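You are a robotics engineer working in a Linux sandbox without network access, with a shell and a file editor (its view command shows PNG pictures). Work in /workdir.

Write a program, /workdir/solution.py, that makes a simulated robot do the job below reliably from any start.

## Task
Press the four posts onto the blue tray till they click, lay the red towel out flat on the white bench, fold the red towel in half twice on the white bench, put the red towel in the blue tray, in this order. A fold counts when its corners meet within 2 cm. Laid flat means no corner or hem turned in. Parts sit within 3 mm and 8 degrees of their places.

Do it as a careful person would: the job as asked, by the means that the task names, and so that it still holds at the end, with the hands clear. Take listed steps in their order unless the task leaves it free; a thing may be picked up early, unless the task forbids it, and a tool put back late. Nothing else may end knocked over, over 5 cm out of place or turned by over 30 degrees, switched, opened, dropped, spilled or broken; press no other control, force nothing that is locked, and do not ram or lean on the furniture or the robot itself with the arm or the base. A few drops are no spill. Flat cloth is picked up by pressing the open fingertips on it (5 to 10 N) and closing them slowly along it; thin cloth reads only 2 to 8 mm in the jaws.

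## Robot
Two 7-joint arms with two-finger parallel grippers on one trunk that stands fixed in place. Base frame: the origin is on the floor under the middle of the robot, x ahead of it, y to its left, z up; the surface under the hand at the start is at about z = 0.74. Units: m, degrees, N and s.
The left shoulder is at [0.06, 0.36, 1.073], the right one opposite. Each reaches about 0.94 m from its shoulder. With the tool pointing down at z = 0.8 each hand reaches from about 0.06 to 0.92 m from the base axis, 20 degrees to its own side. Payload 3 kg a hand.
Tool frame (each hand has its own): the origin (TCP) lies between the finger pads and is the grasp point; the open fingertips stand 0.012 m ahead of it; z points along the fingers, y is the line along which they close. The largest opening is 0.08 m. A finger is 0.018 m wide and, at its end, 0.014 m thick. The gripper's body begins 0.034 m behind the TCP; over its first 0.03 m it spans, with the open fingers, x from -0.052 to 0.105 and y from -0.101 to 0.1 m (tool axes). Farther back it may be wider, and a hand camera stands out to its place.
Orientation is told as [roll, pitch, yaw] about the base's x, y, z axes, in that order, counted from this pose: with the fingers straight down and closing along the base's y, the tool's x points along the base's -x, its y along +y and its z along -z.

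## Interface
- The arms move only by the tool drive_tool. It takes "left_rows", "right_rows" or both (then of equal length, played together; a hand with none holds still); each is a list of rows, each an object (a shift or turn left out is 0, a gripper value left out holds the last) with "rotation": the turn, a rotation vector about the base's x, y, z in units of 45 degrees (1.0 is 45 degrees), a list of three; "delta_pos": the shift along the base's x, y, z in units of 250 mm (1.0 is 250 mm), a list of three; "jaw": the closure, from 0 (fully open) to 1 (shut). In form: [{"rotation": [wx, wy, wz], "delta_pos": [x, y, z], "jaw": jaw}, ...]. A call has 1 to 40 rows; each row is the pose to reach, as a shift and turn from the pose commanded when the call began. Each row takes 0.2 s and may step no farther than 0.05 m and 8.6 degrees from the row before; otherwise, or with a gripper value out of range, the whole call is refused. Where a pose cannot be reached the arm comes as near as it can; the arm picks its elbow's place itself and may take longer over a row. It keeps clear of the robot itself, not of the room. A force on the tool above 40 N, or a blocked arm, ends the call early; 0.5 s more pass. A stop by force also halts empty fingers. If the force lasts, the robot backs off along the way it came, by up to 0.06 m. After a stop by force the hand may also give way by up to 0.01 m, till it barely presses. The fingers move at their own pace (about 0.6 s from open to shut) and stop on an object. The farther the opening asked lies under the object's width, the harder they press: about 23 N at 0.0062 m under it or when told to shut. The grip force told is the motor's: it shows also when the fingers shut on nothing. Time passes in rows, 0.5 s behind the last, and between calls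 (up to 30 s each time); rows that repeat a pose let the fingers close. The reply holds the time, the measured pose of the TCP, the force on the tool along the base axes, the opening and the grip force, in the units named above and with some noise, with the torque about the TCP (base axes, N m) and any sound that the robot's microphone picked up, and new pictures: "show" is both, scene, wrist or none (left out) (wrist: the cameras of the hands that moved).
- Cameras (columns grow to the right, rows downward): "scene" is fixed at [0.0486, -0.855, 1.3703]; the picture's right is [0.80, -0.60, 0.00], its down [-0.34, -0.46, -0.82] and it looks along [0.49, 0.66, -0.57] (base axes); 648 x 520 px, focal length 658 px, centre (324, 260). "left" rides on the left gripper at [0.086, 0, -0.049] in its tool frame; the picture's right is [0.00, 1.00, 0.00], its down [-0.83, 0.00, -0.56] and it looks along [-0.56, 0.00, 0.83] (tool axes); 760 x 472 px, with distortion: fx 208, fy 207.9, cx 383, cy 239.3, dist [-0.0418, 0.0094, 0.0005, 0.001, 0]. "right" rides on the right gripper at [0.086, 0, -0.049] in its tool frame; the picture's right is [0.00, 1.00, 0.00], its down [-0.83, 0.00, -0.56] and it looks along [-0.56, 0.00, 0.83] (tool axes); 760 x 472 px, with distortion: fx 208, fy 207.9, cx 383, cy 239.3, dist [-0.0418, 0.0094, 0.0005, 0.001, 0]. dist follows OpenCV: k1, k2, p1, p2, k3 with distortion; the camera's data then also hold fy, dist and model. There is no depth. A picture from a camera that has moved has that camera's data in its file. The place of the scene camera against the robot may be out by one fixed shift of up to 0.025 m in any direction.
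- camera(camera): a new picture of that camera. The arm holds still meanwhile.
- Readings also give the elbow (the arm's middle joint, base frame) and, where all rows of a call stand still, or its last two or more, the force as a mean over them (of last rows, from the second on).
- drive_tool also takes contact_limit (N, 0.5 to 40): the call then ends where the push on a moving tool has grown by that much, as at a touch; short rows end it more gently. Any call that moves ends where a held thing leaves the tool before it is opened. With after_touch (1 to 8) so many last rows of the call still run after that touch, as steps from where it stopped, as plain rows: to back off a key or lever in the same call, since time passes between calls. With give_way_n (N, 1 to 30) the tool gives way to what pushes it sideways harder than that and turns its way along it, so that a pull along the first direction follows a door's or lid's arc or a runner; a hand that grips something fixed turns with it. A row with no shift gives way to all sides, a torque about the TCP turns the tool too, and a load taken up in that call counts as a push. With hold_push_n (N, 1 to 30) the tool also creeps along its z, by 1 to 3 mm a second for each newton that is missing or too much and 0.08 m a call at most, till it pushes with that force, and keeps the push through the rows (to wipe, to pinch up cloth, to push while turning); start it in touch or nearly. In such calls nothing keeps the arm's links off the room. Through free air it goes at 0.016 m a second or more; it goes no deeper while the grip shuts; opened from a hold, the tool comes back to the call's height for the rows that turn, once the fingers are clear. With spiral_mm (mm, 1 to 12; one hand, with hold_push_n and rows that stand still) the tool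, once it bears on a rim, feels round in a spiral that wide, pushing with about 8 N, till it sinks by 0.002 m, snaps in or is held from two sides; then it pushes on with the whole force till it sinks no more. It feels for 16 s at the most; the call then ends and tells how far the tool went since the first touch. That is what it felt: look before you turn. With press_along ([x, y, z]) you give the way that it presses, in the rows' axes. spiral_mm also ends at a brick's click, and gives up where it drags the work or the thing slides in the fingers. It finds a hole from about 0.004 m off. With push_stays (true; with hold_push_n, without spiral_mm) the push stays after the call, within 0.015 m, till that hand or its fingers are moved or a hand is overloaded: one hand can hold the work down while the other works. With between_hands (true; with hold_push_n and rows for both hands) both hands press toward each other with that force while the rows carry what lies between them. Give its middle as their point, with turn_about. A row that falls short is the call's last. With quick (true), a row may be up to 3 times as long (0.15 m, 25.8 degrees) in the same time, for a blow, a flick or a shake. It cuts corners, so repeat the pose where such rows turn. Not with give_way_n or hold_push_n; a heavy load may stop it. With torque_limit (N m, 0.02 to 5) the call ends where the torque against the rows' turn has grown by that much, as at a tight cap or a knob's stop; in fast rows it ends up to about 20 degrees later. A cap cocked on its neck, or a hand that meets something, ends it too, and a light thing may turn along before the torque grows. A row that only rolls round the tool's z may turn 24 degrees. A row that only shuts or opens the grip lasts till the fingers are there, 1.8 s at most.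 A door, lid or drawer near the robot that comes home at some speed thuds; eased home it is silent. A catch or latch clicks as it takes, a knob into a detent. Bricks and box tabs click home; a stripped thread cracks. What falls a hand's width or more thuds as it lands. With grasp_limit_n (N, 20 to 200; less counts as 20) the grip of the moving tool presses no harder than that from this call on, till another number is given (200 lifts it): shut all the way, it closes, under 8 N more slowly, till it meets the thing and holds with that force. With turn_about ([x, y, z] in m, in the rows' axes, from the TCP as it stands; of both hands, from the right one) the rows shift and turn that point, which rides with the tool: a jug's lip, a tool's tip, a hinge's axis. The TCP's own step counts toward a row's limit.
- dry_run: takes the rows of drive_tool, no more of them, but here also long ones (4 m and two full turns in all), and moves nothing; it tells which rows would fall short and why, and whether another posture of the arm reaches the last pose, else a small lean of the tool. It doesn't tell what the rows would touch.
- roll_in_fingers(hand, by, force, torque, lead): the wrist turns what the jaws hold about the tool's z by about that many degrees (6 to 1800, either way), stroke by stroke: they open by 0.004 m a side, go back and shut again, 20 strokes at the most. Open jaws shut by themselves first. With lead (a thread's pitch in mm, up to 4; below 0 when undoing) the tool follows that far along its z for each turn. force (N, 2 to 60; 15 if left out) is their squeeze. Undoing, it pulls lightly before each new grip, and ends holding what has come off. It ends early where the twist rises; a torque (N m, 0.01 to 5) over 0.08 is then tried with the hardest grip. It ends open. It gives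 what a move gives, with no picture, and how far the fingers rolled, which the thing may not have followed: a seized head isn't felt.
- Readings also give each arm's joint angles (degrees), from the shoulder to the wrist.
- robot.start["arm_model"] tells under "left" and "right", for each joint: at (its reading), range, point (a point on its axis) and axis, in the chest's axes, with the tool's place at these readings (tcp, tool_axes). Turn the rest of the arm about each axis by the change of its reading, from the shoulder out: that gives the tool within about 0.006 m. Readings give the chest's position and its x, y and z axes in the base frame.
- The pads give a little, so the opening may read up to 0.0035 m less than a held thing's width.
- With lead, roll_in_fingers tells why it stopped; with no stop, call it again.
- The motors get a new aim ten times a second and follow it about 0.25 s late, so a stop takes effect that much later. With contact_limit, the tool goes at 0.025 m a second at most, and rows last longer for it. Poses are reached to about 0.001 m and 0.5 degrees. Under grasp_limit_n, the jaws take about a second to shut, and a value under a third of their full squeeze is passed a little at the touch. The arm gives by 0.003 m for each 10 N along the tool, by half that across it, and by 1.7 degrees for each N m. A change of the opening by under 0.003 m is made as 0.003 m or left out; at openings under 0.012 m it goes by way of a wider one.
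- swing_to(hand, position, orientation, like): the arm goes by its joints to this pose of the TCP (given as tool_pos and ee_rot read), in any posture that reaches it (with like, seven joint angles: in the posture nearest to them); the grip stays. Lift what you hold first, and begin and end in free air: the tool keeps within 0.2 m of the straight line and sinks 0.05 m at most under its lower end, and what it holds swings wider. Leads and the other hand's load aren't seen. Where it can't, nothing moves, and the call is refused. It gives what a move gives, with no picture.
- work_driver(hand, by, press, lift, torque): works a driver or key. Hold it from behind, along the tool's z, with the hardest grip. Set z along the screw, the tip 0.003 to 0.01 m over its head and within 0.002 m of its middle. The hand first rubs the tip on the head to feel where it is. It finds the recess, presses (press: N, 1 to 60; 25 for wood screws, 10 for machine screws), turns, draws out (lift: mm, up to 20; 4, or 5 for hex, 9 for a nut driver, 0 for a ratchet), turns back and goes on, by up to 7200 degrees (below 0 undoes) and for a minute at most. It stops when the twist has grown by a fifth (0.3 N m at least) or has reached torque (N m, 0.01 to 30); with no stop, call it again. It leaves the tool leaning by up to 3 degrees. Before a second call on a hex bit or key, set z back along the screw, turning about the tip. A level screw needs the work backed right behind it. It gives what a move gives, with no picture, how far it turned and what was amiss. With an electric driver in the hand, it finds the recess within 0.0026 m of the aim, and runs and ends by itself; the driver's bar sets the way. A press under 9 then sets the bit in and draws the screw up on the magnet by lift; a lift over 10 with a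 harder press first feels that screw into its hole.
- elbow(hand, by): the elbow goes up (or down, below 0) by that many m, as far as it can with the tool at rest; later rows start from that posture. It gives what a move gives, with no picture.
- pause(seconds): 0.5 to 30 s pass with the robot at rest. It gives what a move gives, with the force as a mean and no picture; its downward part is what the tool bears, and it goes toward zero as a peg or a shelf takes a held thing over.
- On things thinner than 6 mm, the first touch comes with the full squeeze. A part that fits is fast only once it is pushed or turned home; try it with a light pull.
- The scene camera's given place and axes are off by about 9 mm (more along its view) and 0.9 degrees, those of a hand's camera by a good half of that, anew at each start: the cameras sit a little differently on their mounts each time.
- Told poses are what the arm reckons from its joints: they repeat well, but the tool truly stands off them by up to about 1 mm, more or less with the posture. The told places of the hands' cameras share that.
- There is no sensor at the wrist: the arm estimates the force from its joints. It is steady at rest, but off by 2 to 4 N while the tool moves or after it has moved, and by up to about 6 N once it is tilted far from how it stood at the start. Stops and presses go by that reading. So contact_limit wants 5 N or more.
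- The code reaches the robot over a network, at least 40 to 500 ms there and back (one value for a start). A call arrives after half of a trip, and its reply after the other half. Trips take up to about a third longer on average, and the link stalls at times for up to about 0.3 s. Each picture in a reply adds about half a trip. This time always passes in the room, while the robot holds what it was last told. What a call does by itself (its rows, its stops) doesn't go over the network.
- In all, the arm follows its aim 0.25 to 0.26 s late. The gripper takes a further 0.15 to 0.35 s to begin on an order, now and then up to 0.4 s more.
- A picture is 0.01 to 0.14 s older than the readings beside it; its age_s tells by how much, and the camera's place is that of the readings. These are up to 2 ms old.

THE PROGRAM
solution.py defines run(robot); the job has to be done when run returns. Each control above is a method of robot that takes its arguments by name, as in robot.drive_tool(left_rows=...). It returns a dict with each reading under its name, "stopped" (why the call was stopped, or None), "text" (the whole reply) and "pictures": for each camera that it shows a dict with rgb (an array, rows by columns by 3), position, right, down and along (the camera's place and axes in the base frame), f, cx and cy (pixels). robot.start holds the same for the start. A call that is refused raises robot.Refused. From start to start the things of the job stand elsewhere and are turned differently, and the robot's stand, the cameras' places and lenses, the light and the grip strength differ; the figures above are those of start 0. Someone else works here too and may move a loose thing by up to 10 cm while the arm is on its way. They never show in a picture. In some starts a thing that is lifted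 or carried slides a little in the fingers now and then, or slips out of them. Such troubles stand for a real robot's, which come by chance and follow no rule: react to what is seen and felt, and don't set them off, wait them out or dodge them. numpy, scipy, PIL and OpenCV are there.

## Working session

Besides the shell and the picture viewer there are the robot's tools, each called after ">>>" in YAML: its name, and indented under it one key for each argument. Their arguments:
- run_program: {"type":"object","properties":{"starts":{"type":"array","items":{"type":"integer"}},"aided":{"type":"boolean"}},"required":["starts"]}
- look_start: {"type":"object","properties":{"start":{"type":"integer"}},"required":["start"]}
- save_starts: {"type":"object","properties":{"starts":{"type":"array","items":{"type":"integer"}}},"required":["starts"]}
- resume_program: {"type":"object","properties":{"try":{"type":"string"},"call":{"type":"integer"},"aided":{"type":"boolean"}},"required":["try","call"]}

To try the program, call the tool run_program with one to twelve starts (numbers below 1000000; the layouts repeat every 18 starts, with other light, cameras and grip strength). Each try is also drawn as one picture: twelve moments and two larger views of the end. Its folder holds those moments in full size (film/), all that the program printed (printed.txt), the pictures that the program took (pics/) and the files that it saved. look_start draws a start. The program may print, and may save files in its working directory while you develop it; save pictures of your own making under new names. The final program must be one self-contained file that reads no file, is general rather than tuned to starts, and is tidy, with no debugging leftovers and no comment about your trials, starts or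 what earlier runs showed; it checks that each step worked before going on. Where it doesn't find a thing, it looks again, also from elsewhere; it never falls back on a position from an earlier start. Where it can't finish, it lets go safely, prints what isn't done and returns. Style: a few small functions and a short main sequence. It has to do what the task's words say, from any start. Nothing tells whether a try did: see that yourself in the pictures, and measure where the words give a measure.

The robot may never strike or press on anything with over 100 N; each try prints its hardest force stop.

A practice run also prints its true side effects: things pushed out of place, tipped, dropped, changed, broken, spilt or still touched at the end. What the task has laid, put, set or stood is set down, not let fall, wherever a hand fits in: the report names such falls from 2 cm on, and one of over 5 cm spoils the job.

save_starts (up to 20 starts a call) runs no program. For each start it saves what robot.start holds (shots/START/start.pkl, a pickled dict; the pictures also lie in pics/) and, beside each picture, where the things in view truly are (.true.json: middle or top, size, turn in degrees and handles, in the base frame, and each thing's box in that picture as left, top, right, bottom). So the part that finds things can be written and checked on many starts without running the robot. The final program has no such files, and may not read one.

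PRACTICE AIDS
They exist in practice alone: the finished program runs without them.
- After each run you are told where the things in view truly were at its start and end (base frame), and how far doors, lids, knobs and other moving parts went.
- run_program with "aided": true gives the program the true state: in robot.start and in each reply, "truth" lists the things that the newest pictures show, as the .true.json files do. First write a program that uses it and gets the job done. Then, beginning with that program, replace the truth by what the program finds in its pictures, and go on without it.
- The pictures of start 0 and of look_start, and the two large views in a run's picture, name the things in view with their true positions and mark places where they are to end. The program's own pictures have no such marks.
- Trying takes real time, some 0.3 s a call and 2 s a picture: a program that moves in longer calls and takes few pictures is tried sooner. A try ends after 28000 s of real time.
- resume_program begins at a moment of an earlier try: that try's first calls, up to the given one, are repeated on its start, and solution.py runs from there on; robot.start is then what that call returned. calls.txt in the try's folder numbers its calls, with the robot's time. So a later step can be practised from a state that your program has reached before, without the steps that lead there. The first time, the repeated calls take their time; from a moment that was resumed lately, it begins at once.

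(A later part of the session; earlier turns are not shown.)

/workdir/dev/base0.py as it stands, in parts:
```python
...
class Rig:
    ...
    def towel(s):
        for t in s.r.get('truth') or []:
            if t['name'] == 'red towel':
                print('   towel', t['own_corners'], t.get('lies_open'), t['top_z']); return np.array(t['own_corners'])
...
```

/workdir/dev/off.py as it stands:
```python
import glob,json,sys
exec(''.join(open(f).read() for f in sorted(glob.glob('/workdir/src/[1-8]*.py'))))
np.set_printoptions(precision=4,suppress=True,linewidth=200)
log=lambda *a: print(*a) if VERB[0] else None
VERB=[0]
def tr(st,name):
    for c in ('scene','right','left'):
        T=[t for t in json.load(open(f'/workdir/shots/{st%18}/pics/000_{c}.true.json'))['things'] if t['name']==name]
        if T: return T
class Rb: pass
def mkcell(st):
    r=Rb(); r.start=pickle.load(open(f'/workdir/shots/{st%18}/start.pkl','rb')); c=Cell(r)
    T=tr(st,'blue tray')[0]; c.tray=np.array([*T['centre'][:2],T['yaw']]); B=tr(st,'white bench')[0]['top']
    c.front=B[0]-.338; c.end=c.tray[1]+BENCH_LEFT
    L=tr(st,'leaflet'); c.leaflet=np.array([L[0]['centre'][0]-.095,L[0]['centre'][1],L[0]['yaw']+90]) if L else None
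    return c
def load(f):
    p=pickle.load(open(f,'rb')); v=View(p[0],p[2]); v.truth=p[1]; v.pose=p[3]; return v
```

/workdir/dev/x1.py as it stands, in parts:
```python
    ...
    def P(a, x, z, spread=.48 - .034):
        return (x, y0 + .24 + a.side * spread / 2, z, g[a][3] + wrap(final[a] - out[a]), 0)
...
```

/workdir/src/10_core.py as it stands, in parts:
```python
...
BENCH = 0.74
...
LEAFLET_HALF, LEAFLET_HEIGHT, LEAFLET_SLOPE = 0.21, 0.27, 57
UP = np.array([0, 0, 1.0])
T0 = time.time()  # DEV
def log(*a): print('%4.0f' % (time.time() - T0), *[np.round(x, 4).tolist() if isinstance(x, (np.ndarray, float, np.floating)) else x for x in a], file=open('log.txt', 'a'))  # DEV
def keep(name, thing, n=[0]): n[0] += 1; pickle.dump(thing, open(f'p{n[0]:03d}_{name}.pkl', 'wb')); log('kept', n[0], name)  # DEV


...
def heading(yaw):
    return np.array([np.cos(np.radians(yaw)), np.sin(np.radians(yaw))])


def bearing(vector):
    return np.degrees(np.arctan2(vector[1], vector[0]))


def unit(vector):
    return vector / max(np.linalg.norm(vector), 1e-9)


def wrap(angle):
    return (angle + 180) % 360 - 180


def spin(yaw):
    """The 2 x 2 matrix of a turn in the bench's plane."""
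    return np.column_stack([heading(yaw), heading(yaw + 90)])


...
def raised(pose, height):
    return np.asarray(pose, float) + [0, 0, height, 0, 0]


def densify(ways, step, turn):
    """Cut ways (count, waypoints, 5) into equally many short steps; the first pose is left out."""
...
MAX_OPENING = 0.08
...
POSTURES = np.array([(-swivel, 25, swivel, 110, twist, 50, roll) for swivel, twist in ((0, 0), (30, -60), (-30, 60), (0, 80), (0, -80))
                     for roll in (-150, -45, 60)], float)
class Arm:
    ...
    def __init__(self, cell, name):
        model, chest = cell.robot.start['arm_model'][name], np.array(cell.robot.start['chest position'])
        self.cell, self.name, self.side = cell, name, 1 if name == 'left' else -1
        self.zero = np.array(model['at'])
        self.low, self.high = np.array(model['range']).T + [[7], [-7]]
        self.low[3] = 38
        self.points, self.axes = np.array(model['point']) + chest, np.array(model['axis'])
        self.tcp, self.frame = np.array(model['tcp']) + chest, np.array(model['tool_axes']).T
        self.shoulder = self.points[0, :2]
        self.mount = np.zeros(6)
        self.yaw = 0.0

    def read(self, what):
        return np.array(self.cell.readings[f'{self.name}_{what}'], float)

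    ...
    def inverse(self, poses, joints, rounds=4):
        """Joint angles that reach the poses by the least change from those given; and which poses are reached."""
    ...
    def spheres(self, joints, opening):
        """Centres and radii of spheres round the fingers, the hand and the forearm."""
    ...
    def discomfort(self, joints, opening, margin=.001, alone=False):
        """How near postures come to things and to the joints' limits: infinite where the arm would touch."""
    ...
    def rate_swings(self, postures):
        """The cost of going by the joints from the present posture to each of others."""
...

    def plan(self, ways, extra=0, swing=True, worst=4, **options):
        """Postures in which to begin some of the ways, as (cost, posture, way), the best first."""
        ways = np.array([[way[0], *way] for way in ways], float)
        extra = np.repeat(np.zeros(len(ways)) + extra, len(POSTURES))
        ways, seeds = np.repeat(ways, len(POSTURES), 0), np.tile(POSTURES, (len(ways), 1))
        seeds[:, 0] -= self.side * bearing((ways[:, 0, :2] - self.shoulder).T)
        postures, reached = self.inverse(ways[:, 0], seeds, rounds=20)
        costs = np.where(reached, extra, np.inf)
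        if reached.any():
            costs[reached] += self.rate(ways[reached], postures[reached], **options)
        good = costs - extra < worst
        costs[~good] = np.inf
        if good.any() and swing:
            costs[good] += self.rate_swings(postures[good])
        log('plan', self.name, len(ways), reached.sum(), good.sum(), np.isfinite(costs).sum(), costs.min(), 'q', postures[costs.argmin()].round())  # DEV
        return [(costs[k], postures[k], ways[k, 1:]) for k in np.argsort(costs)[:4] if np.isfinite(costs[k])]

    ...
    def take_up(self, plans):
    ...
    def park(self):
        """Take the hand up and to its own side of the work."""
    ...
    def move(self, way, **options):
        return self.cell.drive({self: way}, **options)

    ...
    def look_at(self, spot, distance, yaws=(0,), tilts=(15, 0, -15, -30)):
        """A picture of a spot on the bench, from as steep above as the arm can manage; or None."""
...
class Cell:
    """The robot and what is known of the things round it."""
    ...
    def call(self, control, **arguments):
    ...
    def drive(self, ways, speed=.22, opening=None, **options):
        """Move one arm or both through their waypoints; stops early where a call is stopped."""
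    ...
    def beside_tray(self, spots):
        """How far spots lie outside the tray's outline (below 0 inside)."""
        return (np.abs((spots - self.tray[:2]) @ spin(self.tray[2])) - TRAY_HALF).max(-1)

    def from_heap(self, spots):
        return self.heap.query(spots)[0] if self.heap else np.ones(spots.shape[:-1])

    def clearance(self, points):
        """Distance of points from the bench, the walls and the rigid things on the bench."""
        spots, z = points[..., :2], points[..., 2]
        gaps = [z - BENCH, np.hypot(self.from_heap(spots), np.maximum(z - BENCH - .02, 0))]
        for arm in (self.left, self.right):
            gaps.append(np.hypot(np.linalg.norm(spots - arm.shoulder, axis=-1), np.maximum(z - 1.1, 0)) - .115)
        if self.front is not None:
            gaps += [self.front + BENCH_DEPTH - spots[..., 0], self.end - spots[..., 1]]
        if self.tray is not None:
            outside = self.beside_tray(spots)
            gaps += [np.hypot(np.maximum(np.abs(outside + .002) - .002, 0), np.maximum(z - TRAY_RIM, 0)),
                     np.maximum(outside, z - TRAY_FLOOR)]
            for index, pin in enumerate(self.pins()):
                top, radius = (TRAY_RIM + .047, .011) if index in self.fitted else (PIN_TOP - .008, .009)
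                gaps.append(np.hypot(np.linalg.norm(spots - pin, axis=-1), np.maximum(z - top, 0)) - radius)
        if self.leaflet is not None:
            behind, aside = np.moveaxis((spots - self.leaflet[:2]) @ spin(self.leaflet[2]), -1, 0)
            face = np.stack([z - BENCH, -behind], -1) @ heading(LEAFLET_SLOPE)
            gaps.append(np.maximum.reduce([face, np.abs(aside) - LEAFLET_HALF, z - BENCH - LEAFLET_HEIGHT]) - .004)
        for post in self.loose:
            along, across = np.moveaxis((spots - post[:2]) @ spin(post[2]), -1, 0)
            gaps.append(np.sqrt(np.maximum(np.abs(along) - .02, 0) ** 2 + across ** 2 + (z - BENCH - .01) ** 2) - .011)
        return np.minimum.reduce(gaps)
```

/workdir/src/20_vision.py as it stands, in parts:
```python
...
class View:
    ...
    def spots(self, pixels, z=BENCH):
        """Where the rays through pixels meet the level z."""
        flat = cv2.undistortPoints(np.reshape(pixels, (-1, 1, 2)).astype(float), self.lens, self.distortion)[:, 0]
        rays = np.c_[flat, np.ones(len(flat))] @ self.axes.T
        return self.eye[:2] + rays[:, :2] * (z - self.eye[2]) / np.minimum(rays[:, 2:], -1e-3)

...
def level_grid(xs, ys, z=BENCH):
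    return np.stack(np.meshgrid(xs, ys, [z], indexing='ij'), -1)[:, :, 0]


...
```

View /workdir/v/a.png

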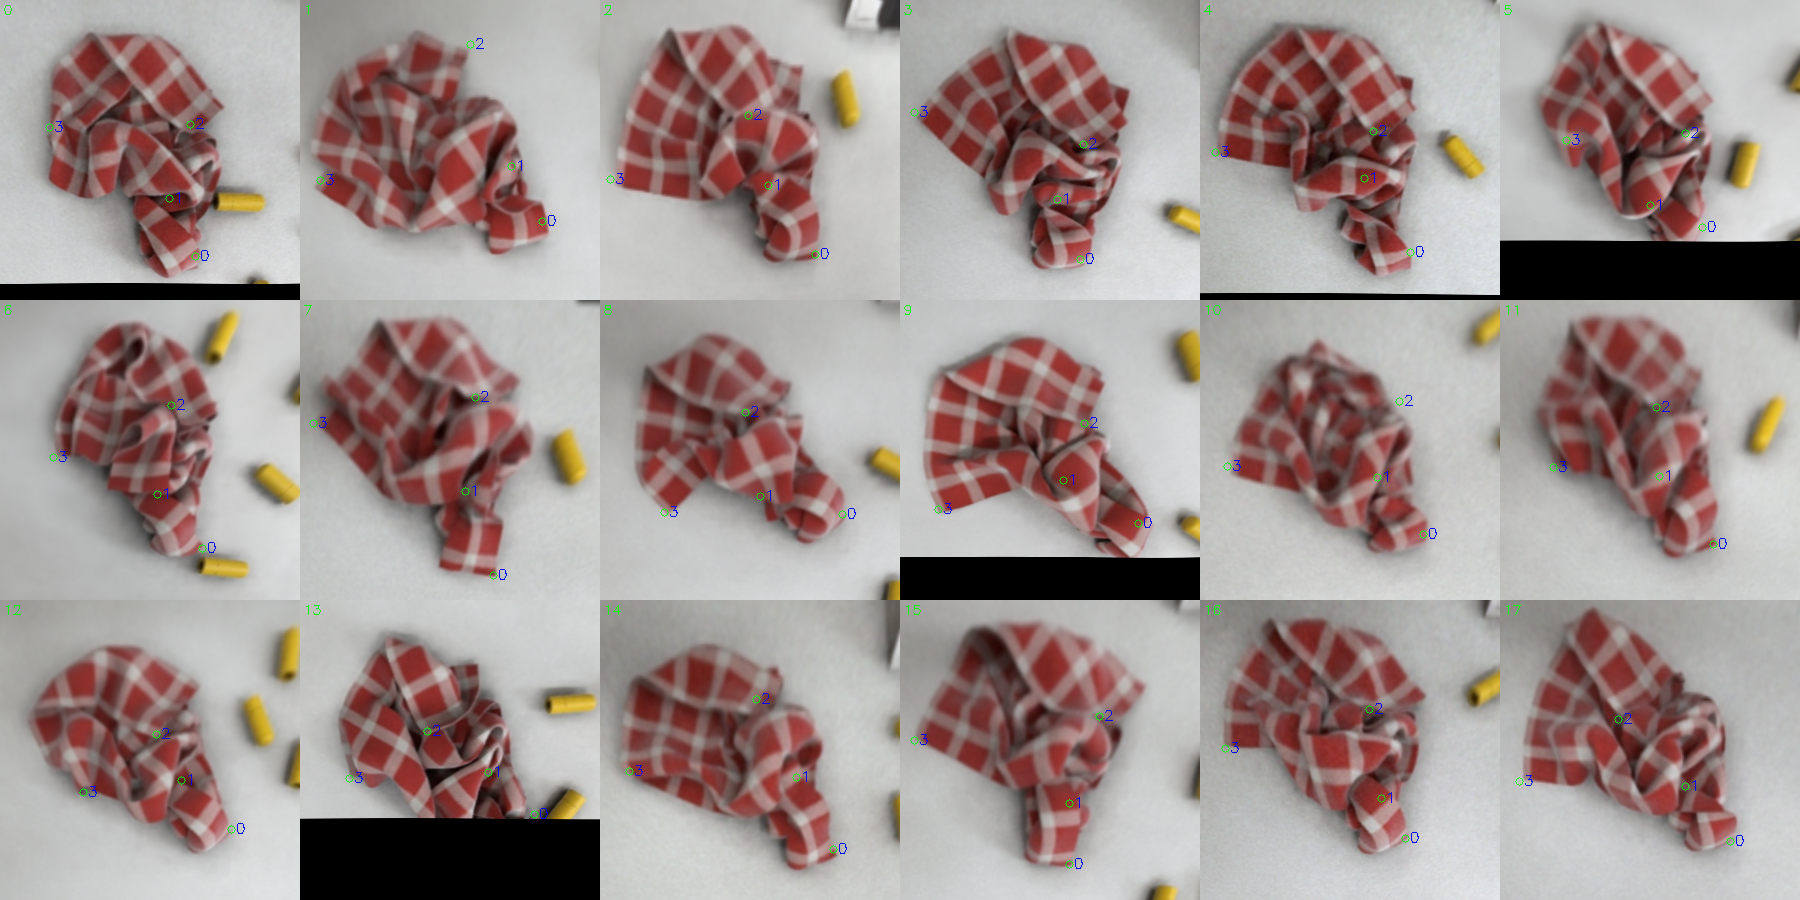

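```bash
cd /workdir && cat > src/50_cloth.py <<'E'
# ---------------------------------------------------------------- handling cloth

PINCH_Z, HOVER = BENCH + 0.016, 0.11


def leaning(arm, spot, z, yaw, most=22):
    """A pose whose fingers lean outward where the arm is stretched, and inward where it is cramped."""
    reach = spot - arm.shoulder
    far = np.hypot(np.linalg.norm(reach), z - .86)
    lean = 250 * (far - np.clip(far, .38, .68)) * unit(reach) @ heading(yaw)
    return np.array([*spot, z, yaw, -np.clip(lean, -most, most)])


def keep_apart(plans):
    """Whether two arms stay clear of each other when they follow their plans together."""
    paths = densify(np.array([[way[0], *way] for _, _, way in plans.values()]), .05, 15)
    bodies = []
    for (arm, (_, posture, _)), path in zip(plans.items(), paths):
        joints = [posture[None]]
        for pose in path:
            joints.append(arm.inverse(pose[None], joints[-1])[0])
        bodies.append(arm.spheres(np.vstack(joints), .04))
    (ours, radii), (theirs, sizes) = bodies
    return (np.linalg.norm(ours[:, :, None] - theirs[:, None], axis=3) - radii[:, None] - sizes).min() > .012


def plan_together(choices):
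    """From each arm's (ways, extra costs), the cheapest plans that go together, and their cost; or None."""
    plans = []
    for arm, (ways, extra) in choices.items():
        plans.append(arm.plan(ways, extra, swing=False, opening=.04, alone=True, count=12))
        if not plans[-1]:
            return None
    for both in sorted(itertools.product(*plans), key=lambda both: sum(plan[0] for plan in both))[:40]:
        if len(both) == 1 or keep_apart(dict(zip(choices, both))):
            return dict(zip(choices, both))
    return None


def work_jaws(cell, arms, openings, **options):
    rows = [{'jaw': float(1 - opening / MAX_OPENING)} for opening in openings]
    return cell.call('drive_tool', **{f'{arm.name}_rows': rows for arm in arms}, **options)


def holds_cloth(arm):
    return .0007 < arm.read('grip_width') < .02


def pinch(cell, poses, opening=.04):
    """Press the open fingertips on the cloth and close them along it. Tells whether every hand holds it."""
    cell.drive({arm: [raised(pose, .04)] for arm, pose in poses.items()}, opening=opening)
    cell.drive({arm: [raised(pose, .005)] for arm, pose in poses.items()}, speed=.08)
    work_jaws(cell, poses, [opening] * 5 + [*np.linspace(opening, 0, 8), 0], hold_push_n=7)
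    if any(arm.read('grip_force') < 5 for arm in poses):
        work_jaws(cell, poses, [0, 0])
    return all(map(holds_cloth, poses))


def let_go(cell, arms, opening=.03):
    work_jaws(cell, arms, [.012, .02, opening, opening])
    cell.drive({arm: [raised(arm.pose, .03), raised(arm.pose, HOVER)] for arm in arms}, speed=.12)


def laying(arm, y, yaw, zone, way, drop):
    """The poses that trail a hanging towel onto the zone, toward the robot (way -1) or away from it (+1)."""
    end = zone[0] + TOWEL[0] / 2 + way * (TOWEL[0] / 2 - .016)
    steps = [(.41, drop + .02), (.39, drop - .005), (.24, drop - .14), (.2, .15), (.045, .012), (0, .003)]
    return [leaning(arm, np.array([end - way * back, y]), PINCH_Z + height, yaw, 22 + 100 * height) for back, height in steps]


def plan_hang(cell, grips, body, zone):
    """Plans for two hands to take grips (spot, outward direction), turn them to face the robot and lay the towel."""
    (right, _), (left, _) = grips
    turn, span = wrap(90 - bearing(left - right)), np.linalg.norm(left - right)
    natural = np.sign(((left + right) / 2 - body) @ heading(-turn))
    for way in (natural, -natural):
        choices = {}
        for arm, (spot, outward), y in zip((cell.right, cell.left), grips, zone[1] + .016 + np.array([0, max(span, .45)])):
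            ways, extra = [], []
            for flip, skew in itertools.product((0, 180), (0, -30, 30, -60, 60)):
                grip = leaning(arm, spot, PINCH_Z, outward + flip + skew)
                yaw = grip[3] + turn
                middle = leaning(arm, np.array([zone[0] + .16, y]), 1.0, yaw, 45)
                ways.append([raised(grip, HOVER), grip, raised(grip, HOVER), middle, *laying(arm, y, yaw, zone, way, .34)])
                extra.append(abs(skew) / 25)
            choices[arm] = ways, extra
        plans = plan_together(choices) if abs(turn) < 125 else None
        if plans:
            return plans, way
    return None, 0


def hover(plans):
    """Swing the planned hands over their grips. Tells whether they got there."""
    for arm, plan in plans.items():
        if np.isinf(arm.rate_swings(plan[1][None])[0]):
            arm.park()
        if np.isinf(arm.rate_swings(plan[1][None])[0]) or arm.take_up([plan]) is None:
            return False
    return True


def hang_and_lay(cell, plans, way, zone):
    """Lift the towel by two grips, draw it taut between them and trail it onto the bench. Returns its span."""
    right, left = plans
    ways = {arm: plan[2].copy() for arm, plan in plans.items()}
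    if not hover(plans) or not pinch(cell, {arm: poses[1] for arm, poses in ways.items()}):
        return None
    span = np.linalg.norm(ways[left][1, :2] - ways[right][1, :2])
    ways[left][3, 1] = ways[right][3, 1] + span - .01
    cell.drive({arm: poses[2:4] for arm, poses in ways.items()})
    left.move([[*left.pose[:1], right.pose[1] + .56, *left.pose[2:]]], speed=.025, contact_limit=7)
    span = left.pose[1] - right.pose[1] - .008
    drop = .34 if span > .41 else .48
    log('span', span)  # DEV
    cell.drive({arm: laying(arm, y, ways[arm][3, 3], zone, way, drop)[:1] for arm, y in zip(plans, right.pose[1] + np.array([0, span]))})
    scene(cell, 'hung')  # DEV
    cell.drive({arm: laying(arm, y, ways[arm][3, 3], zone, way, drop)[1:] for arm, y in zip(plans, right.pose[1] + np.array([0, span]))}, speed=.15)
    return span


E
python3 - <<'E'
s=open('/workdir/src/10_core.py').read()
s=s.replace("def plan(self, ways, extra=0, swing=True, worst=4, **options):","def plan(self, ways, extra=0, swing=True, worst=4, count=4, **options):").replace("np.argsort(costs)[:4] if","np.argsort(costs)[:count] if")
s=s.replace("UP = np.array([0, 0, 1.0])\n","TOWEL = np.array([0.33, 0.48])\n")
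open('/workdir/src/10_core.py','w').write(s)
E
grep -n "UP\b" src/*.py | head; cat runs/009_start9/calls.txt | cut -c1-100 | head -30
cat > dev/x_base.py <<'E'
def truth_cell(robot, st=None):
    if 'arm_model' not in robot.start:
        s = pickle.load(open(f'/workdir/shots/{st}/start.pkl', 'rb'))
        robot.start['arm_model'] = s['arm_model']; robot.start.setdefault('chest position', s['chest position'])
    cell = Cell(robot)
    if st is None: T = {t['name']: t for t in robot.start['truth']}
    else:
        import json
        T = {t['name']: t for c in ('scene', 'left', 'right') for t in json.load(open(f'/workdir/shots/{st}/pics/000_{c}.true.json'))['things']}
    cell.tray = np.array([*T['blue tray']['centre'][:2], T['blue tray']['yaw']])
    cell.front, cell.end = T['white bench']['top'][0] - .338, T['white bench']['top'][1] + .615
    for a in (cell.left, cell.right): a.yaw = a.read('ee_rot')[2]
    return cell
def towel_truth(cell, tag=''):
    for t in cell.readings.get('truth') or []:
        if t['name'] == 'red towel':
            c = np.array(t['own_corners']); log('TOWEL', tag, c, t.get('lies_open'), t.get('top_z')); cell.mid = np.array(t['centre'][:2]); return c
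def scene(cell, tag=''):
    p = cell.call('camera', camera='scene')['pictures']['scene']; keep('scene', (p, cell.readings.get('truth'), np.zeros(6), np.zeros(5))); return towel_truth(cell, tag)
def top(cell, spot, tag='', d=.4):
    cell.right.park(); cell.left.look_at(spot, d, tilts=(25, 15, 0)); return towel_truth(cell, tag)
def variant(robot):
    return [647.4, 665.7, 615.9, 594.4, 605.0, 714.3, 553.8].index(round(robot.start['pictures']['scene']['f'], 1))
def pop():
    L = open('/workdir/dev/queue').read().split('\n'); open('/workdir/dev/queue', 'w').write('\n'.join(L[1:])); log('VARIANT', L[0]); return eval(L[0])
def run(robot):
    try: experiment(robot)
    except Exception: log(traceback.format_exc()); print('FAILED')
E
cat > dev/x2.py <<'E'
def corner_grip(c, k):
    out = -unit(unit(c[(k + 1) % 4, :2] - c[k, :2]) + unit(c[k - 1, :2] - c[k, :2]))
    return c[k, :2] - .022 * out, bearing(out)
def relay(cell, c, pairs, zone):
    for i, j in pairs:
        plans, way = plan_hang(cell, [corner_grip(c, i), corner_grip(c, j)], c[:, :2].mean(0), zone)
        log('pair', i, j, way, plans and [p[0] for p in plans.values()])
        if plans: break
    cell.left.park(); cell.right.park()
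    hang_and_lay(cell, plans, way, zone); let_go(cell, plans)
    return top(cell, zone + TOWEL / 2, 'laid')
def experiment(robot):
    cell = truth_cell(robot, 9); zone = np.array([.38, .02])
    c = scene(cell)
    c = relay(cell, c, [(2, 3), (3, 2)], zone)
    pairs = sorted([(0, 3), (3, 0), (1, 2), (2, 1)], key=lambda p: c[p[0], 1] + c[p[1], 1] + .1 * (c[p[0], 0] - c[p[1], 0]))
    c = relay(cell, c, pairs, zone)
    top(cell, zone + TOWEL / 2, 'near', .27)
E
cat > /tmp/a.py <<'E'
exec(open('/workdir/dev/off.py').read()); exec(open('/workdir/dev/x2.py').read())
cell=mkcell(9); VERB[0]=1
c=np.array([[0.33, 0.036, 0.761], [0.564, 0.057, 0.743], [0.701, 0.449, 0.741], [0.352, 0.508, 0.741]])
for i,j in [(2,3),(3,2),(0,3)]:
    t=time.time(); plans,way=plan_hang(cell,[corner_grip(c,i),corner_grip(c,j)],c[:,:2].mean(0),np.array([.38,.02])); print(i,j,way,plans and [p[0] for p in plans.values()],time.time()-t)
E
python3 /tmp/a.py
```

```text
1 1.3 s swing_to
2 3.0 s swing_to
3 3.1 s camera
4 5.8 s swing_to
5 8.1 s swing_to
6 10.2 s swing_to
7 11.8 s drive_tool
8 21.5 s drive_tool
9 22.5 s drive_tool
10 23.4 s drive_tool
11 27.8 s drive_tool
12 27.8 s camera
13 32.3 s drive_tool
14 32.3 s camera
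15 36.5 s drive_tool
16 38.4 s drive_tool
17 40.6 s swing_to
18 44.0 s swing_to
19 44.1 s camera
20 46.4 s swing_to
21 46.5 s camera
22 48.8 s swing_to
23 51.4 s swing_to
24 53.6 s swing_to
25 55.1 s drive_tool
26 61.5 s drive_tool
27 66.7 s drive_tool
28 66.7 s camera
29 73.5 s drive_tool
30 75.4 s drive_tool
plan right 150 0 0 0 inf q [ 53.  92. -20.  38.  10.  83.  29.]
plan right 150 0 0 0 inf q [ 53.  92. -20.  38.  10.  83.  29.]
2 3 0 None 0.04860234260559082
plan right 150 0 0 0 inf q [ 65.  81.   5.  38.  15.  75. -66.]
plan right 150 0 0 0 inf q [ 65.  81.   5.  38.  15.  75. -66.]
3 2 0 None 0.04627585411071777
plan right 150 108 63 63 0.0 q [ 64.  13.  -8. 137.   3.  30.   7.]
plan left 150 60 0 0 inf q [  27.  -16.  -58.  166.  -36.   27. -202.]
plan right 150 108 92 92 0.0 q [ 64.  13.  -8. 137.   3.  30.   7.]
plan left 150 60 0 0 inf q [  27.  -16.  -58.  166.  -36.   27. -202.]
0 3 0 None 0.4642949104309082
```

```bash
cd /workdir && cat > /tmp/a.py <<'E'
exec(open('/workdir/dev/off.py').read())
cell=mkcell(0); cell.tray=None; cell.leaflet=None; cell.end=2
print(cell.left.low,cell.left.high)
for z,most in ((.757,0),(.757,22),(.87,0),(.87,30),(1.1,0),(1.1,55)):
  print('z',z,'most',most)
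  for y in (.3,.4,.5,.65):
    row=[]
    for x in (.27,.3,.33,.36,.39,.42,.45):
        s=''
        for yaw in (-45,0,45,90):
            p=cell.left.plan([[leaning(cell.left,np.array([x,y]),z,yaw+f,most)] for f in (0,180)],swing=False,opening=.04,alone=True)
            s+='.' if not p else str(min(9,int(p[0][0]*3)))
        row.append(s)
    print('  y',y,' '.join(row))
E
python3 /tmp/a.py
```

```text
[-157.  -92. -157.   38. -157.  -26. -202.] [157.  92. 157. 167. 157. 172. 112.]
z 0.757 most 0
  y 0.3 437. 2224 1113 1223 3323 1111 1111
  y 0.4 844. 2324 1312 1312 3323 1111 1111
  y 0.5 3121 3111 3222 2233 1111 1111 0000
  y 0.65 1111 1111 0101 0000 0000 0000 0000
z 0.757 most 22
  y 0.3 ..38 8822 6521 4422 3323 1111 1111
  y 0.4 2... 2983 2561 2453 3323 1111 1111
  y 0.5 2772 1652 3442 3332 1121 1111 0000
  y 0.65 1121 1111 0101 0000 0000 0000 0000
z 0.87 most 0
  y 0.3 9... .... .... .... .... 7777 4444
  y 0.4 .... .... .... .... .... 8888 4444
  y 0.5 .... .... .... .... 9999 5555 2222
  y 0.65 99.9 6666 3333 2222 0000 0000 0000
z 0.87 most 30
  y 0.3 .... .9.. .7.. .6.. 76.. 6677 4444
  y 0.4 .... .... .69. .69. .68. 7668 4444
  y 0.5 ..7. ..7. .87. .76. 8668 5555 2222
  y 0.65 9766 6656 3333 2222 0000 0000 0000
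z 1.1 most 0
  y 0.3 .... 888. 6666 3333 1111 0000 0000
  y 0.4 .... 9.88 6666 4444 2222 0000 0000
  y 0.5 7777 6656 4444 2222 0000 0000 0000
  y 0.65 0000 0000 0000 0000 0000 0000 0000
z 1.1 most 55
  y 0.3 65.. 5578 5456 3333 1111 0000 0000
  y 0.4 956. 7558 5456 4444 2222 0000 0000
  y 0.5 7546 6545 4444 2222 0000 0000 0000
  y 0.65 0000 0000 0000 0000 0000 0000 0000
```

```bash
cd /workdir && python3 - <<'E'
s=open('/workdir/src/10_core.py').read()
s=s.replace("self.low[3] = 38\n","self.low[3], self.high[3] = 38, self.high[3] + 3\n")
open('/workdir/src/10_core.py','w').write(s)
s=open('/workdir/src/50_cloth.py').read()
s=s.replace('''def keep_apart(''','''def above(arm, pose):
    """A pose to hover over a grip, shifted to where the arm is at ease."""
    reach = pose[:2] - arm.shoulder
    return np.array([*(arm.shoulder + unit(reach) * np.clip(np.linalg.norm(reach), .4, .8)), pose[2] + HOVER, *pose[3:]])


def keep_apart(''')
s=s.replace("cell.drive({arm: [raised(arm.pose, .03), raised(arm.pose, HOVER)] for arm in arms}, speed=.12)","cell.drive({arm: [raised(arm.pose, .035), above(arm, arm.pose)] for arm in arms}, speed=.12)")
s=s.replace("ways.append([raised(grip, HOVER), grip, raised(grip, HOVER), middle,","ways.append([above(arm, grip), grip, above(arm, grip), middle,")
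s=s.replace("cell.drive({arm: [raised(pose, .04)] for arm, pose in poses.items()}, opening=opening)","cell.drive({arm: [raised(pose, .035)] for arm, pose in poses.items()}, opening=opening)")
s=s.replace("np.clip(far, .38, .68)","np.clip(far, .36, .68)")
s+='''def plan_trail(cell, spot, outward, zone):
    """A plan for one hand to lift the towel by a grip and trail it along the zone, ending at its right end."""
    x = zone[0] + TOWEL[0] / 2
    steps = [(.58, .62), (.56, .56), (.3, .28), (.1, .04), (.04, .005)]
    for arm in (cell.left, cell.right):
        ways, extra = [], []
        for flip, skew, end in itertools.product((0, 180), (0, -30, 30), (-90, -50, -130)):
            grip = leaning(arm, spot, PINCH_Z, outward + flip + skew)
            yaw = grip[3] + wrap(end - outward)
            ways.append([above(arm, grip), grip, above(arm, grip),
                         *(leaning(arm, np.array([x, zone[1] + y]), PINCH_Z + height, yaw, 22 + 60 * height) for y, height in steps)])
            extra.append(abs(skew) / 25 + abs(end + 90) / 80)
        plans = plan_together({arm: (ways, extra)})
        if plans:
            return plans
    return None


def hang_and_trail(cell, plans):
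    (arm, (_, _, way)), = plans.items()
    if hover(plans) and pinch(cell, {arm: way[1]}):
        arm.move(way[2:4])
        scene(cell, 'hung')  # DEV
        arm.move(way[4:], speed=.18)


'''
open('/workdir/src/50_cloth.py','w').write(s)
E
cat > dev/x2.py <<'E'
def corner_grip(c, k, mid=None):
    out = -unit(unit(c[(k + 1) % 4, :2] - c[k, :2]) + unit(c[k - 1, :2] - c[k, :2])) if mid is None else unit(c[k, :2] - mid)
    return c[k, :2] - .02 * out, bearing(out)
def relay(cell, c, pairs, zone):
    for i, j in pairs:
        plans, way = plan_hang(cell, [corner_grip(c, i), corner_grip(c, j)], cell.mid, zone)
        log('pair', i, j, way, plans and [p[0] for p in plans.values()])
        if plans: break
    cell.left.park(); cell.right.park()
    hang_and_lay(cell, plans, way, zone); let_go(cell, plans)
    return top(cell, zone + TOWEL / 2, 'laid')
def experiment(robot):
    import os
    st = int(os.getcwd().split('start')[-1])
    cell = truth_cell(robot); zone = np.array({9: [.42, .02], 17: [.41, .09], 13: [.4, .1], 14: [.435, .09], 3: [.35,.14], 4: [.35, .18]}[st % 18])
    c = towel_truth(cell); c = top(cell, cell.mid, d=.28)
    plans = plan_trail(cell, *corner_grip(c, 3, cell.mid), zone)
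    hang_and_trail(cell, plans); let_go(cell, plans)
    c = top(cell, zone + TOWEL / 2, 'kite')
    c = relay(cell, c, [(3, 1)], zone)
    c = relay(cell, c, [(3, 0), (2, 1)], zone)
    top(cell, zone + TOWEL / 2, 'near', .27)
E
cat > /tmp/a.py <<'E'
exec(open('/workdir/dev/off.py').read()); exec(open('/workdir/dev/x2.py').read())
for st,zone in {9: [.42, .02], 17: [.41, .09], 13: [.4, .1], 14: [.435, .09], 3: [.35,.14], 4: [.35, .18]}.items():
    cell=mkcell(st); zone=np.array(zone); T=tr(st,'red towel')[0]; c=np.array(T['own_corners']); mid=np.array(T['centre'][:2])
    t=time.time(); p=plan_trail(cell,*corner_grip(c,3,mid),zone); print(st,max(q['centre'][1] for q in tr(st,'yellow post')),p and [(a.name,q[0]) for a,q in p.items()],time.time()-t)
    x=zone[0]+.165
    plans,way=plan_hang(cell,[(np.array([x,zone[1]+.04]),-90),(np.array([x,zone[1]+.55]),90)],np.array([x+.01,.3]),zone); print('  diag',way,plans and [p[0] for p in plans.values()],time.time()-t)
    for s in (1,-1):
        plans,way=plan_hang(cell,[(np.array([x+s*.15,zone[1]+.02]),-90+45*s),(np.array([x+s*.15,zone[1]+.46]),90-45*s)],np.array([x,.3]),zone); print('  long',s,way,plans and [p[0] for p in plans.values()],time.time()-t)
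E
python3 /tmp/a.py
```

```text
9 -0.035 None 0.2864961624145508
  diag 0 None 0.704927921295166
  long 1 -1.0 [np.float64(2.4), np.float64(3.570490239856694)] 1.3074262142181396
  long -1 0 None 1.7332351207733154
17 0.091 None 0.23986148834228516
  diag 0 None 0.6468393802642822
  long 1 1.0 [np.float64(1.4801813403215374), np.float64(1.363538878805346)] 1.0083410739898682
  long -1 -1.0 [np.float64(0.14694682832179662), np.float64(3.488159739796929)] 1.3794982433319092
13 0.038 None 0.29302144050598145
  diag 0 None 0.7015407085418701
  long 1 -1.0 [np.float64(3.0360116242283106), np.float64(2.3956178190981188)] 2.0597498416900635
  long -1 0 None 2.594836950302124
14 0.017 [('left', np.float64(3.7573188871235574))] 0.23173213005065918
  diag 0 None 0.7097485065460205
  long 1 1.0 [np.float64(2.1564435023885835), np.float64(0.5707473045694167)] 1.1243224143981934
  long -1 -1.0 [np.float64(0.7937377806768182), np.float64(2.022696672202882)] 1.5166914463043213
3 0.057 None 0.2591512203216553
  diag 0 None 0.6870291233062744
  long 1 1.0 [np.float64(1.3396111073083756), np.float64(1.0781905886674519)] 1.117621660232544
  long -1 -1.0 [np.float64(0.0), np.float64(2.714876828820584)] 1.5376830101013184
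4 0.144 [('left', np.float64(0.6772744694119407))] 0.26456451416015625
  diag -1.0 [np.float64(1.5529292075767116), np.float64(2.9533402068307346)] 0.598963737487793
  long 1 1.0 [np.float64(2.137375131713608), np.float64(0.33085033920153595)] 1.0502760410308838
  long -1 -1.0 [np.float64(0.11710629040846154), np.float64(0.925938241698113)] 1.4935061931610107
```

```bash
cd /workdir && cat >> dev/off.py <<'E'
def why(arm,ways,opening=.04,n=3):
    ways=np.array([[w[0],*w] for w in ways],float); W=np.repeat(ways,len(POSTURES),0); seeds=np.tile(POSTURES,(len(ways),1))
    seeds[:,0]-=arm.side*bearing((W[:,0,:2]-arm.shoulder).T)
    q,alive=arm.inverse(W[:,0],seeds,rounds=20); P=densify(W,.04,12); out=[]; worst=np.zeros(len(W)); wi=[None]*len(W)
    for k in range(P.shape[1]):
        if not alive.any(): break
        idx=np.where(alive)[0]; q[idx],ok=arm.inverse(P[idx,k],q[idx]); d=arm.discomfort(q[idx],opening,alone=True)
        for i,o,dd in zip(idx,ok,d):
            c,r=arm.spheres(q[i][None],opening); g=(arm.cell.clearance(c)-r)[0]
            info=(k,P.shape[1],P[i,k].round(2).tolist(),q[i].round().tolist(),'reach' if not o else 'gap %d %.3f'%(g.argmin(),g.min()))
            if not o or np.isinf(dd): alive[i]=False; out.append(info)
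            elif dd>worst[i]: worst[i]=dd; wi[i]=info
    print(arm.name,'alive',alive.sum())
    for o in sorted(out,key=lambda o:-o[0])[:3*n:3]: print('   dies',o)
    for i in sorted(np.where(alive)[0],key=lambda i:worst[i])[:1]: print('   best',worst[i].round(2),wi[i])
E
cat > /tmp/a.py <<'E'
exec(open('/workdir/dev/off.py').read()); exec(open('/workdir/dev/x2.py').read())
def plan_together(ch):
    for a,(w,e) in ch.items(): why(a,w,n=2)
st,zone=9,np.array([.42,.02])
cell=mkcell(st); T=tr(st,'red towel')[0]; c=np.array(T['own_corners']); mid=np.array(T['centre'][:2])
plan_trail(cell,*corner_grip(c,3,mid),zone)
x=zone[0]+.165
plan_hang(cell,[(np.array([x,zone[1]+.04]),-90),(np.array([x,zone[1]+.55]),90)],np.array([x+.01,.3]),zone)
print('long')
plan_hang(cell,[(np.array([x-.15,zone[1]+.02]),-135),(np.array([x-.15,zone[1]+.46]),135)],np.array([x,.3]),zone)
E
python3 /tmp/a.py
```

```text
left alive 0
   dies (19, 45, [0.57, 0.53, 1.28, 421.48, -7.96], [-95.0, -19.0, 66.0, 96.0, 13.0, 85.0, 32.0], 'gap 24 -0.016')
   dies (18, 45, [0.57, 0.51, 1.25, 231.97, 10.03], [-47.0, -12.0, 29.0, 106.0, 0.0, 76.0, -146.0], 'gap 24 -0.013')
right alive 0
   dies (10, 45, [0.54, 0.33, 0.99, 185.92, 16.44], [61.0, 65.0, -9.0, 38.0, -5.0, 74.0, -127.0], 'reach')
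   dies (10, 45, [0.54, 0.33, 0.99, 185.92, 16.44], [66.0, 66.0, -27.0, 38.0, 12.0, 74.0, -131.0], 'reach')
right alive 35
   dies (18, 36, [0.85, 0.04, 1.12, -150.0, 58.0], [33.0, 44.0, -6.0, 71.0, 28.0, 8.0, -202.0], 'reach')
   dies (16, 36, [0.78, 0.04, 1.09, -90.0, 19.96], [32.0, 63.0, -34.0, 38.0, 49.0, 89.0, 111.0], 'reach')
   best 0.0 None
left alive 0
   dies (0, 36, [0.58, 0.57, 0.87, 90.0, 0.0], [-4.0, 22.0, -18.0, 124.0, 11.0, 36.0, 61.0], 'gap 24 -0.079')
   dies (0, 36, [0.58, 0.57, 0.87, 90.0, 0.0], [-59.0, 26.0, 37.0, 123.0, -25.0, 38.0, 86.0], 'gap 24 -0.124')
right alive 88
   dies (35, 36, [0.73, 0.04, 0.76, -120.0, 22.3], [7.0, 66.0, 28.0, 77.0, -25.0, 25.0, -202.0], 'reach')
   dies (31, 36, [0.64, 0.04, 0.81, -120.0, 10.17], [23.0, 43.0, 12.0, 98.0, -6.0, 30.0, -202.0], 'reach')
   best 0.0 None
left alive 0
   dies (0, 36, [0.58, 0.57, 0.87, 90.0, 0.0], [-4.0, 22.0, -18.0, 124.0, 11.0, 36.0, 61.0], 'gap 24 -0.079')
   dies (0, 36, [0.58, 0.57, 0.87, 90.0, 0.0], [-59.0, 26.0, 37.0, 123.0, -25.0, 38.0, 86.0], 'gap 24 -0.124')
long
right alive 40
   dies (19, 37, [0.85, 0.04, 1.12, -195.0, 44.15], [39.0, 59.0, -21.0, 38.0, -16.0, 56.0, -126.0], 'reach')
   dies (19, 37, [0.85, 0.04, 1.12, -195.0, 44.15], [26.0, 59.0, 17.0, 38.0, -52.0, 62.0, -119.0], 'reach')
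   best 0.0 None
left alive 0
   dies (6, 37, [0.44, 0.48, 0.87, 75.0, 0.0], [65.0, -1.0, -83.0, 156.0, -3.0, 24.0, 59.0], 'gap 24 -0.017')
   dies (0, 37, [0.44, 0.48, 0.87, 105.0, 0.0], [-46.0, -1.0, 28.0, 156.0, 1.0, 24.0, 87.0], 'gap 24 -0.012')
right alive 91
   dies (34, 37, [0.69, 0.04, 0.77, -105.0, 12.65], [-1.0, 66.0, 42.0, 81.0, -44.0, 41.0, -202.0], 'reach')
   dies (29, 37, [0.56, 0.04, 0.88, -135.0, 2.8], [72.0, 34.0, -36.0, 109.0, 28.0, 44.0, -202.0], 'reach')
   best 0.0 None
left alive 0
   dies (6, 37, [0.44, 0.48, 0.87, 75.0, 0.0], [65.0, -1.0, -83.0, 156.0, -3.0, 24.0, 59.0], 'gap 24 -0.017')
   dies (0, 37, [0.44, 0.48, 0.87, 105.0, 0.0], [-46.0, -1.0, 28.0, 156.0, 1.0, 24.0, 87.0], 'gap 24 -0.012')
```

```bash
cd /workdir && cat > src/60_towel.py <<'E'
# ---------------------------------------------------------------- the towel

def choose_zone(cell):
    """The near right corner of the patch of bench where both arms can best work on the flat towel."""
    zones = level_grid(cell.front + np.arange(.035, .25, .01), cell.tray[1] + np.arange(.15, .55, .01))[..., :2].reshape(-1, 2)
    rim = zones[:, None] + np.array([(x, y) for x in np.linspace(0, 1, 9) for y in np.linspace(0, 1, 9)]) * TOWEL
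    room = np.minimum(cell.beside_tray(rim) - .05, cell.before_leaflet(rim, BENCH + .01) - .05).min(1)
    strains = [np.linalg.norm(zones + [TOWEL[0], 0] - cell.right.shoulder, axis=1) - .74,
               .44 - np.linalg.norm(zones + [0, TOWEL[1]] - cell.left.shoulder, axis=1),
               .5 * (zones[:, 1] + TOWEL[1] + .24 - cell.end), -10 * room]
    return zones[np.argmin((np.maximum(strains, 0) ** 2).sum(0) + 1e-3 * zones[:, 0])]


E
python3 - <<'E'
s=open('/workdir/src/10_core.py').read()
s=s.replace('''        if self.leaflet is not None:
            behind, aside = np.moveaxis((spots - self.leaflet[:2]) @ spin(self.leaflet[2]), -1, 0)
            face = np.stack([z - BENCH, -behind], -1) @ heading(LEAFLET_SLOPE)
            gaps.append(np.maximum.reduce([face, np.abs(aside) - LEAFLET_HALF, z - BENCH - LEAFLET_HEIGHT]) - .004)
''','')
s=s.replace('''    def from_heap(self''','''    def before_leaflet(self, spots, z):
        if self.leaflet is None:
            return np.ones(spots.shape[:-1])
        behind, aside = np.moveaxis((spots - self.leaflet[:2]) @ spin(self.leaflet[2]), -1, 0)
        up, out = heading(LEAFLET_SLOPE)
        beyond = np.maximum(np.abs(aside) - LEAFLET_HALF, z - BENCH - LEAFLET_HEIGHT)
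        return np.maximum(up * (z - BENCH) - out * behind, beyond) - .004

    def from_heap(self''')
s=s.replace("gaps = [z - BENCH, np.hypot(self.from_heap(spots), np.maximum(z - BENCH - .02, 0))]","gaps = [z - BENCH, self.before_leaflet(spots, z), np.hypot(self.from_heap(spots), np.maximum(z - BENCH - .02, 0))]")
open('/workdir/src/10_core.py','w').write(s)
s=open('/workdir/dev/off.py').read()
s=s.replace("    return c\n","    if c.leaflet is None: c.leaflet=np.array([c.front+.46,B[1]-.32,0])\n    return c\n",1)
open('/workdir/dev/off.py','w').write(s)
E
cat > /tmp/a.py <<'E'
exec(open('/workdir/dev/off.py').read()); exec(open('/workdir/dev/x2.py').read())
f=lambda p: p and [round(float(q[0]),1) for q in p.values()]
for st in range(18):
    cell=mkcell(st); zone=choose_zone(cell); T=tr(st,'red towel')[0]; c=np.array(T['own_corners']); mid=np.array(T['centre'][:2])
    p=plan_trail(cell,*corner_grip(c,3,mid),zone); o=[st,zone.round(2),'end %.2f'%cell.end,'trail',f(p)]
    x=zone[0]+.165
    plans,way=plan_hang(cell,[(np.array([x,zone[1]+.04]),-90),(np.array([x,zone[1]+.55]),90)],np.array([x+.01,.3]),zone); o+=['diag',way,f(plans)]
    for s in (1,-1):
        plans,way=plan_hang(cell,[(np.array([x+s*.15,zone[1]+.02]),-90+45*s),(np.array([x+s*.15,zone[1]+.46]),90-45*s)],np.array([x,.3]),zone); o+=['long',s,way,f(plans)]
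    print(*o)
E
python3 /tmp/a.py
```

```text
0 [ 0.45 -0.05] end 0.59 trail [5.2] diag 1.0 [2.9, 3.9] long 1 1.0 [1.2, 1.2] long -1 -1.0 [1.2, 2.0]
1 [ 0.43 -0.04] end 0.78 trail [0.5] diag -1.0 [1.5, 1.5] long 1 1.0 [0.0, 1.6] long -1 -1.0 [0.0, 1.0]
2 [0.29 0.2 ] end 1.03 trail [1.2] diag -1.0 [1.4, 0.0] long 1 1.0 [1.4, 0.7] long -1 -1.0 [0.0, 1.0]
3 [0.38 0.09] end 0.73 trail [2.6] diag -1.0 [1.3, 2.9] long 1 1.0 [1.4, 1.3] long -1 -1.0 [0.0, 1.1]
4 [0.39 0.08] end 0.82 trail [0.5] diag -1.0 [1.3, 1.3] long 1 1.0 [0.7, 1.2] long -1 -1.0 [0.0, 1.0]
5 [0.4  0.06] end 0.74 trail [0.6] diag -1.0 [1.4, 1.8] long 1 1.0 [1.1, 1.3] long -1 -1.0 [0.0, 1.0]
6 [0.39 0.07] end 0.76 trail [0.5] diag -1.0 [1.3, 1.4] long 1 1.0 [0.5, 1.4] long -1 -1.0 [0.0, 1.0]
7 [ 0.49 -0.06] end 0.77 trail [0.6] diag -1.0 [2.6, 2.4] long 1 1.0 [1.3, 0.3] long -1 -1.0 [0.6, 1.3]
8 [ 0.44 -0.08] end 0.74 trail [0.6] diag -1.0 [1.6, 1.9] long 1 1.0 [0.0, 1.5] long -1 -1.0 [0.0, 1.0]
9 [ 0.45 -0.04] end 0.58 trail None diag 0 None long 1 1.0 [0.5, 1.4] long -1 -1.0 [0.0, 2.4]
10 [ 0.46 -0.06] end 0.69 trail [0.5] diag -1.0 [2.0, 2.5] long 1 1.0 [0.2, 0.8] long -1 -1.0 [0.0, 0.6]
11 [ 0.46 -0.08] end 0.71 trail [0.6] diag -1.0 [2.0, 2.5] long 1 1.0 [0.0, 0.9] long -1 -1.0 [0.0, 0.6]
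12 [0.41 0.04] end 0.79 trail [0.5] diag -1.0 [1.4, 1.4] long 1 1.0 [0.4, 1.3] long -1 -1.0 [0.0, 1.0]
13 [0.39 0.08] end 0.67 trail None diag 0 None long 1 1.0 [0.9, 1.5] long -1 -1.0 [0.0, 3.6]
14 [0.44 0.09] end 0.70 trail None diag 0 None long 1 1.0 [2.9, 0.6] long -1 1.0 [0.7, 0.6]
15 [ 0.46 -0.1 ] end 0.65 trail [0.5] diag -1.0 [2.0, 2.5] long 1 1.0 [0.0, 0.9] long -1 -1.0 [0.0, 0.6]
16 [ 0.44 -0.1 ] end 0.65 trail [0.1] diag -1.0 [1.6, 1.9] long 1 1.0 [0.0, 1.5] long -1 -1.0 [0.0, 1.0]
17 [0.42 0.02] end 0.68 trail [1.6] diag -1.0 [1.5, 2.4] long 1 1.0 [0.4, 1.3] long -1 -1.0 [0.0, 1.2]
```

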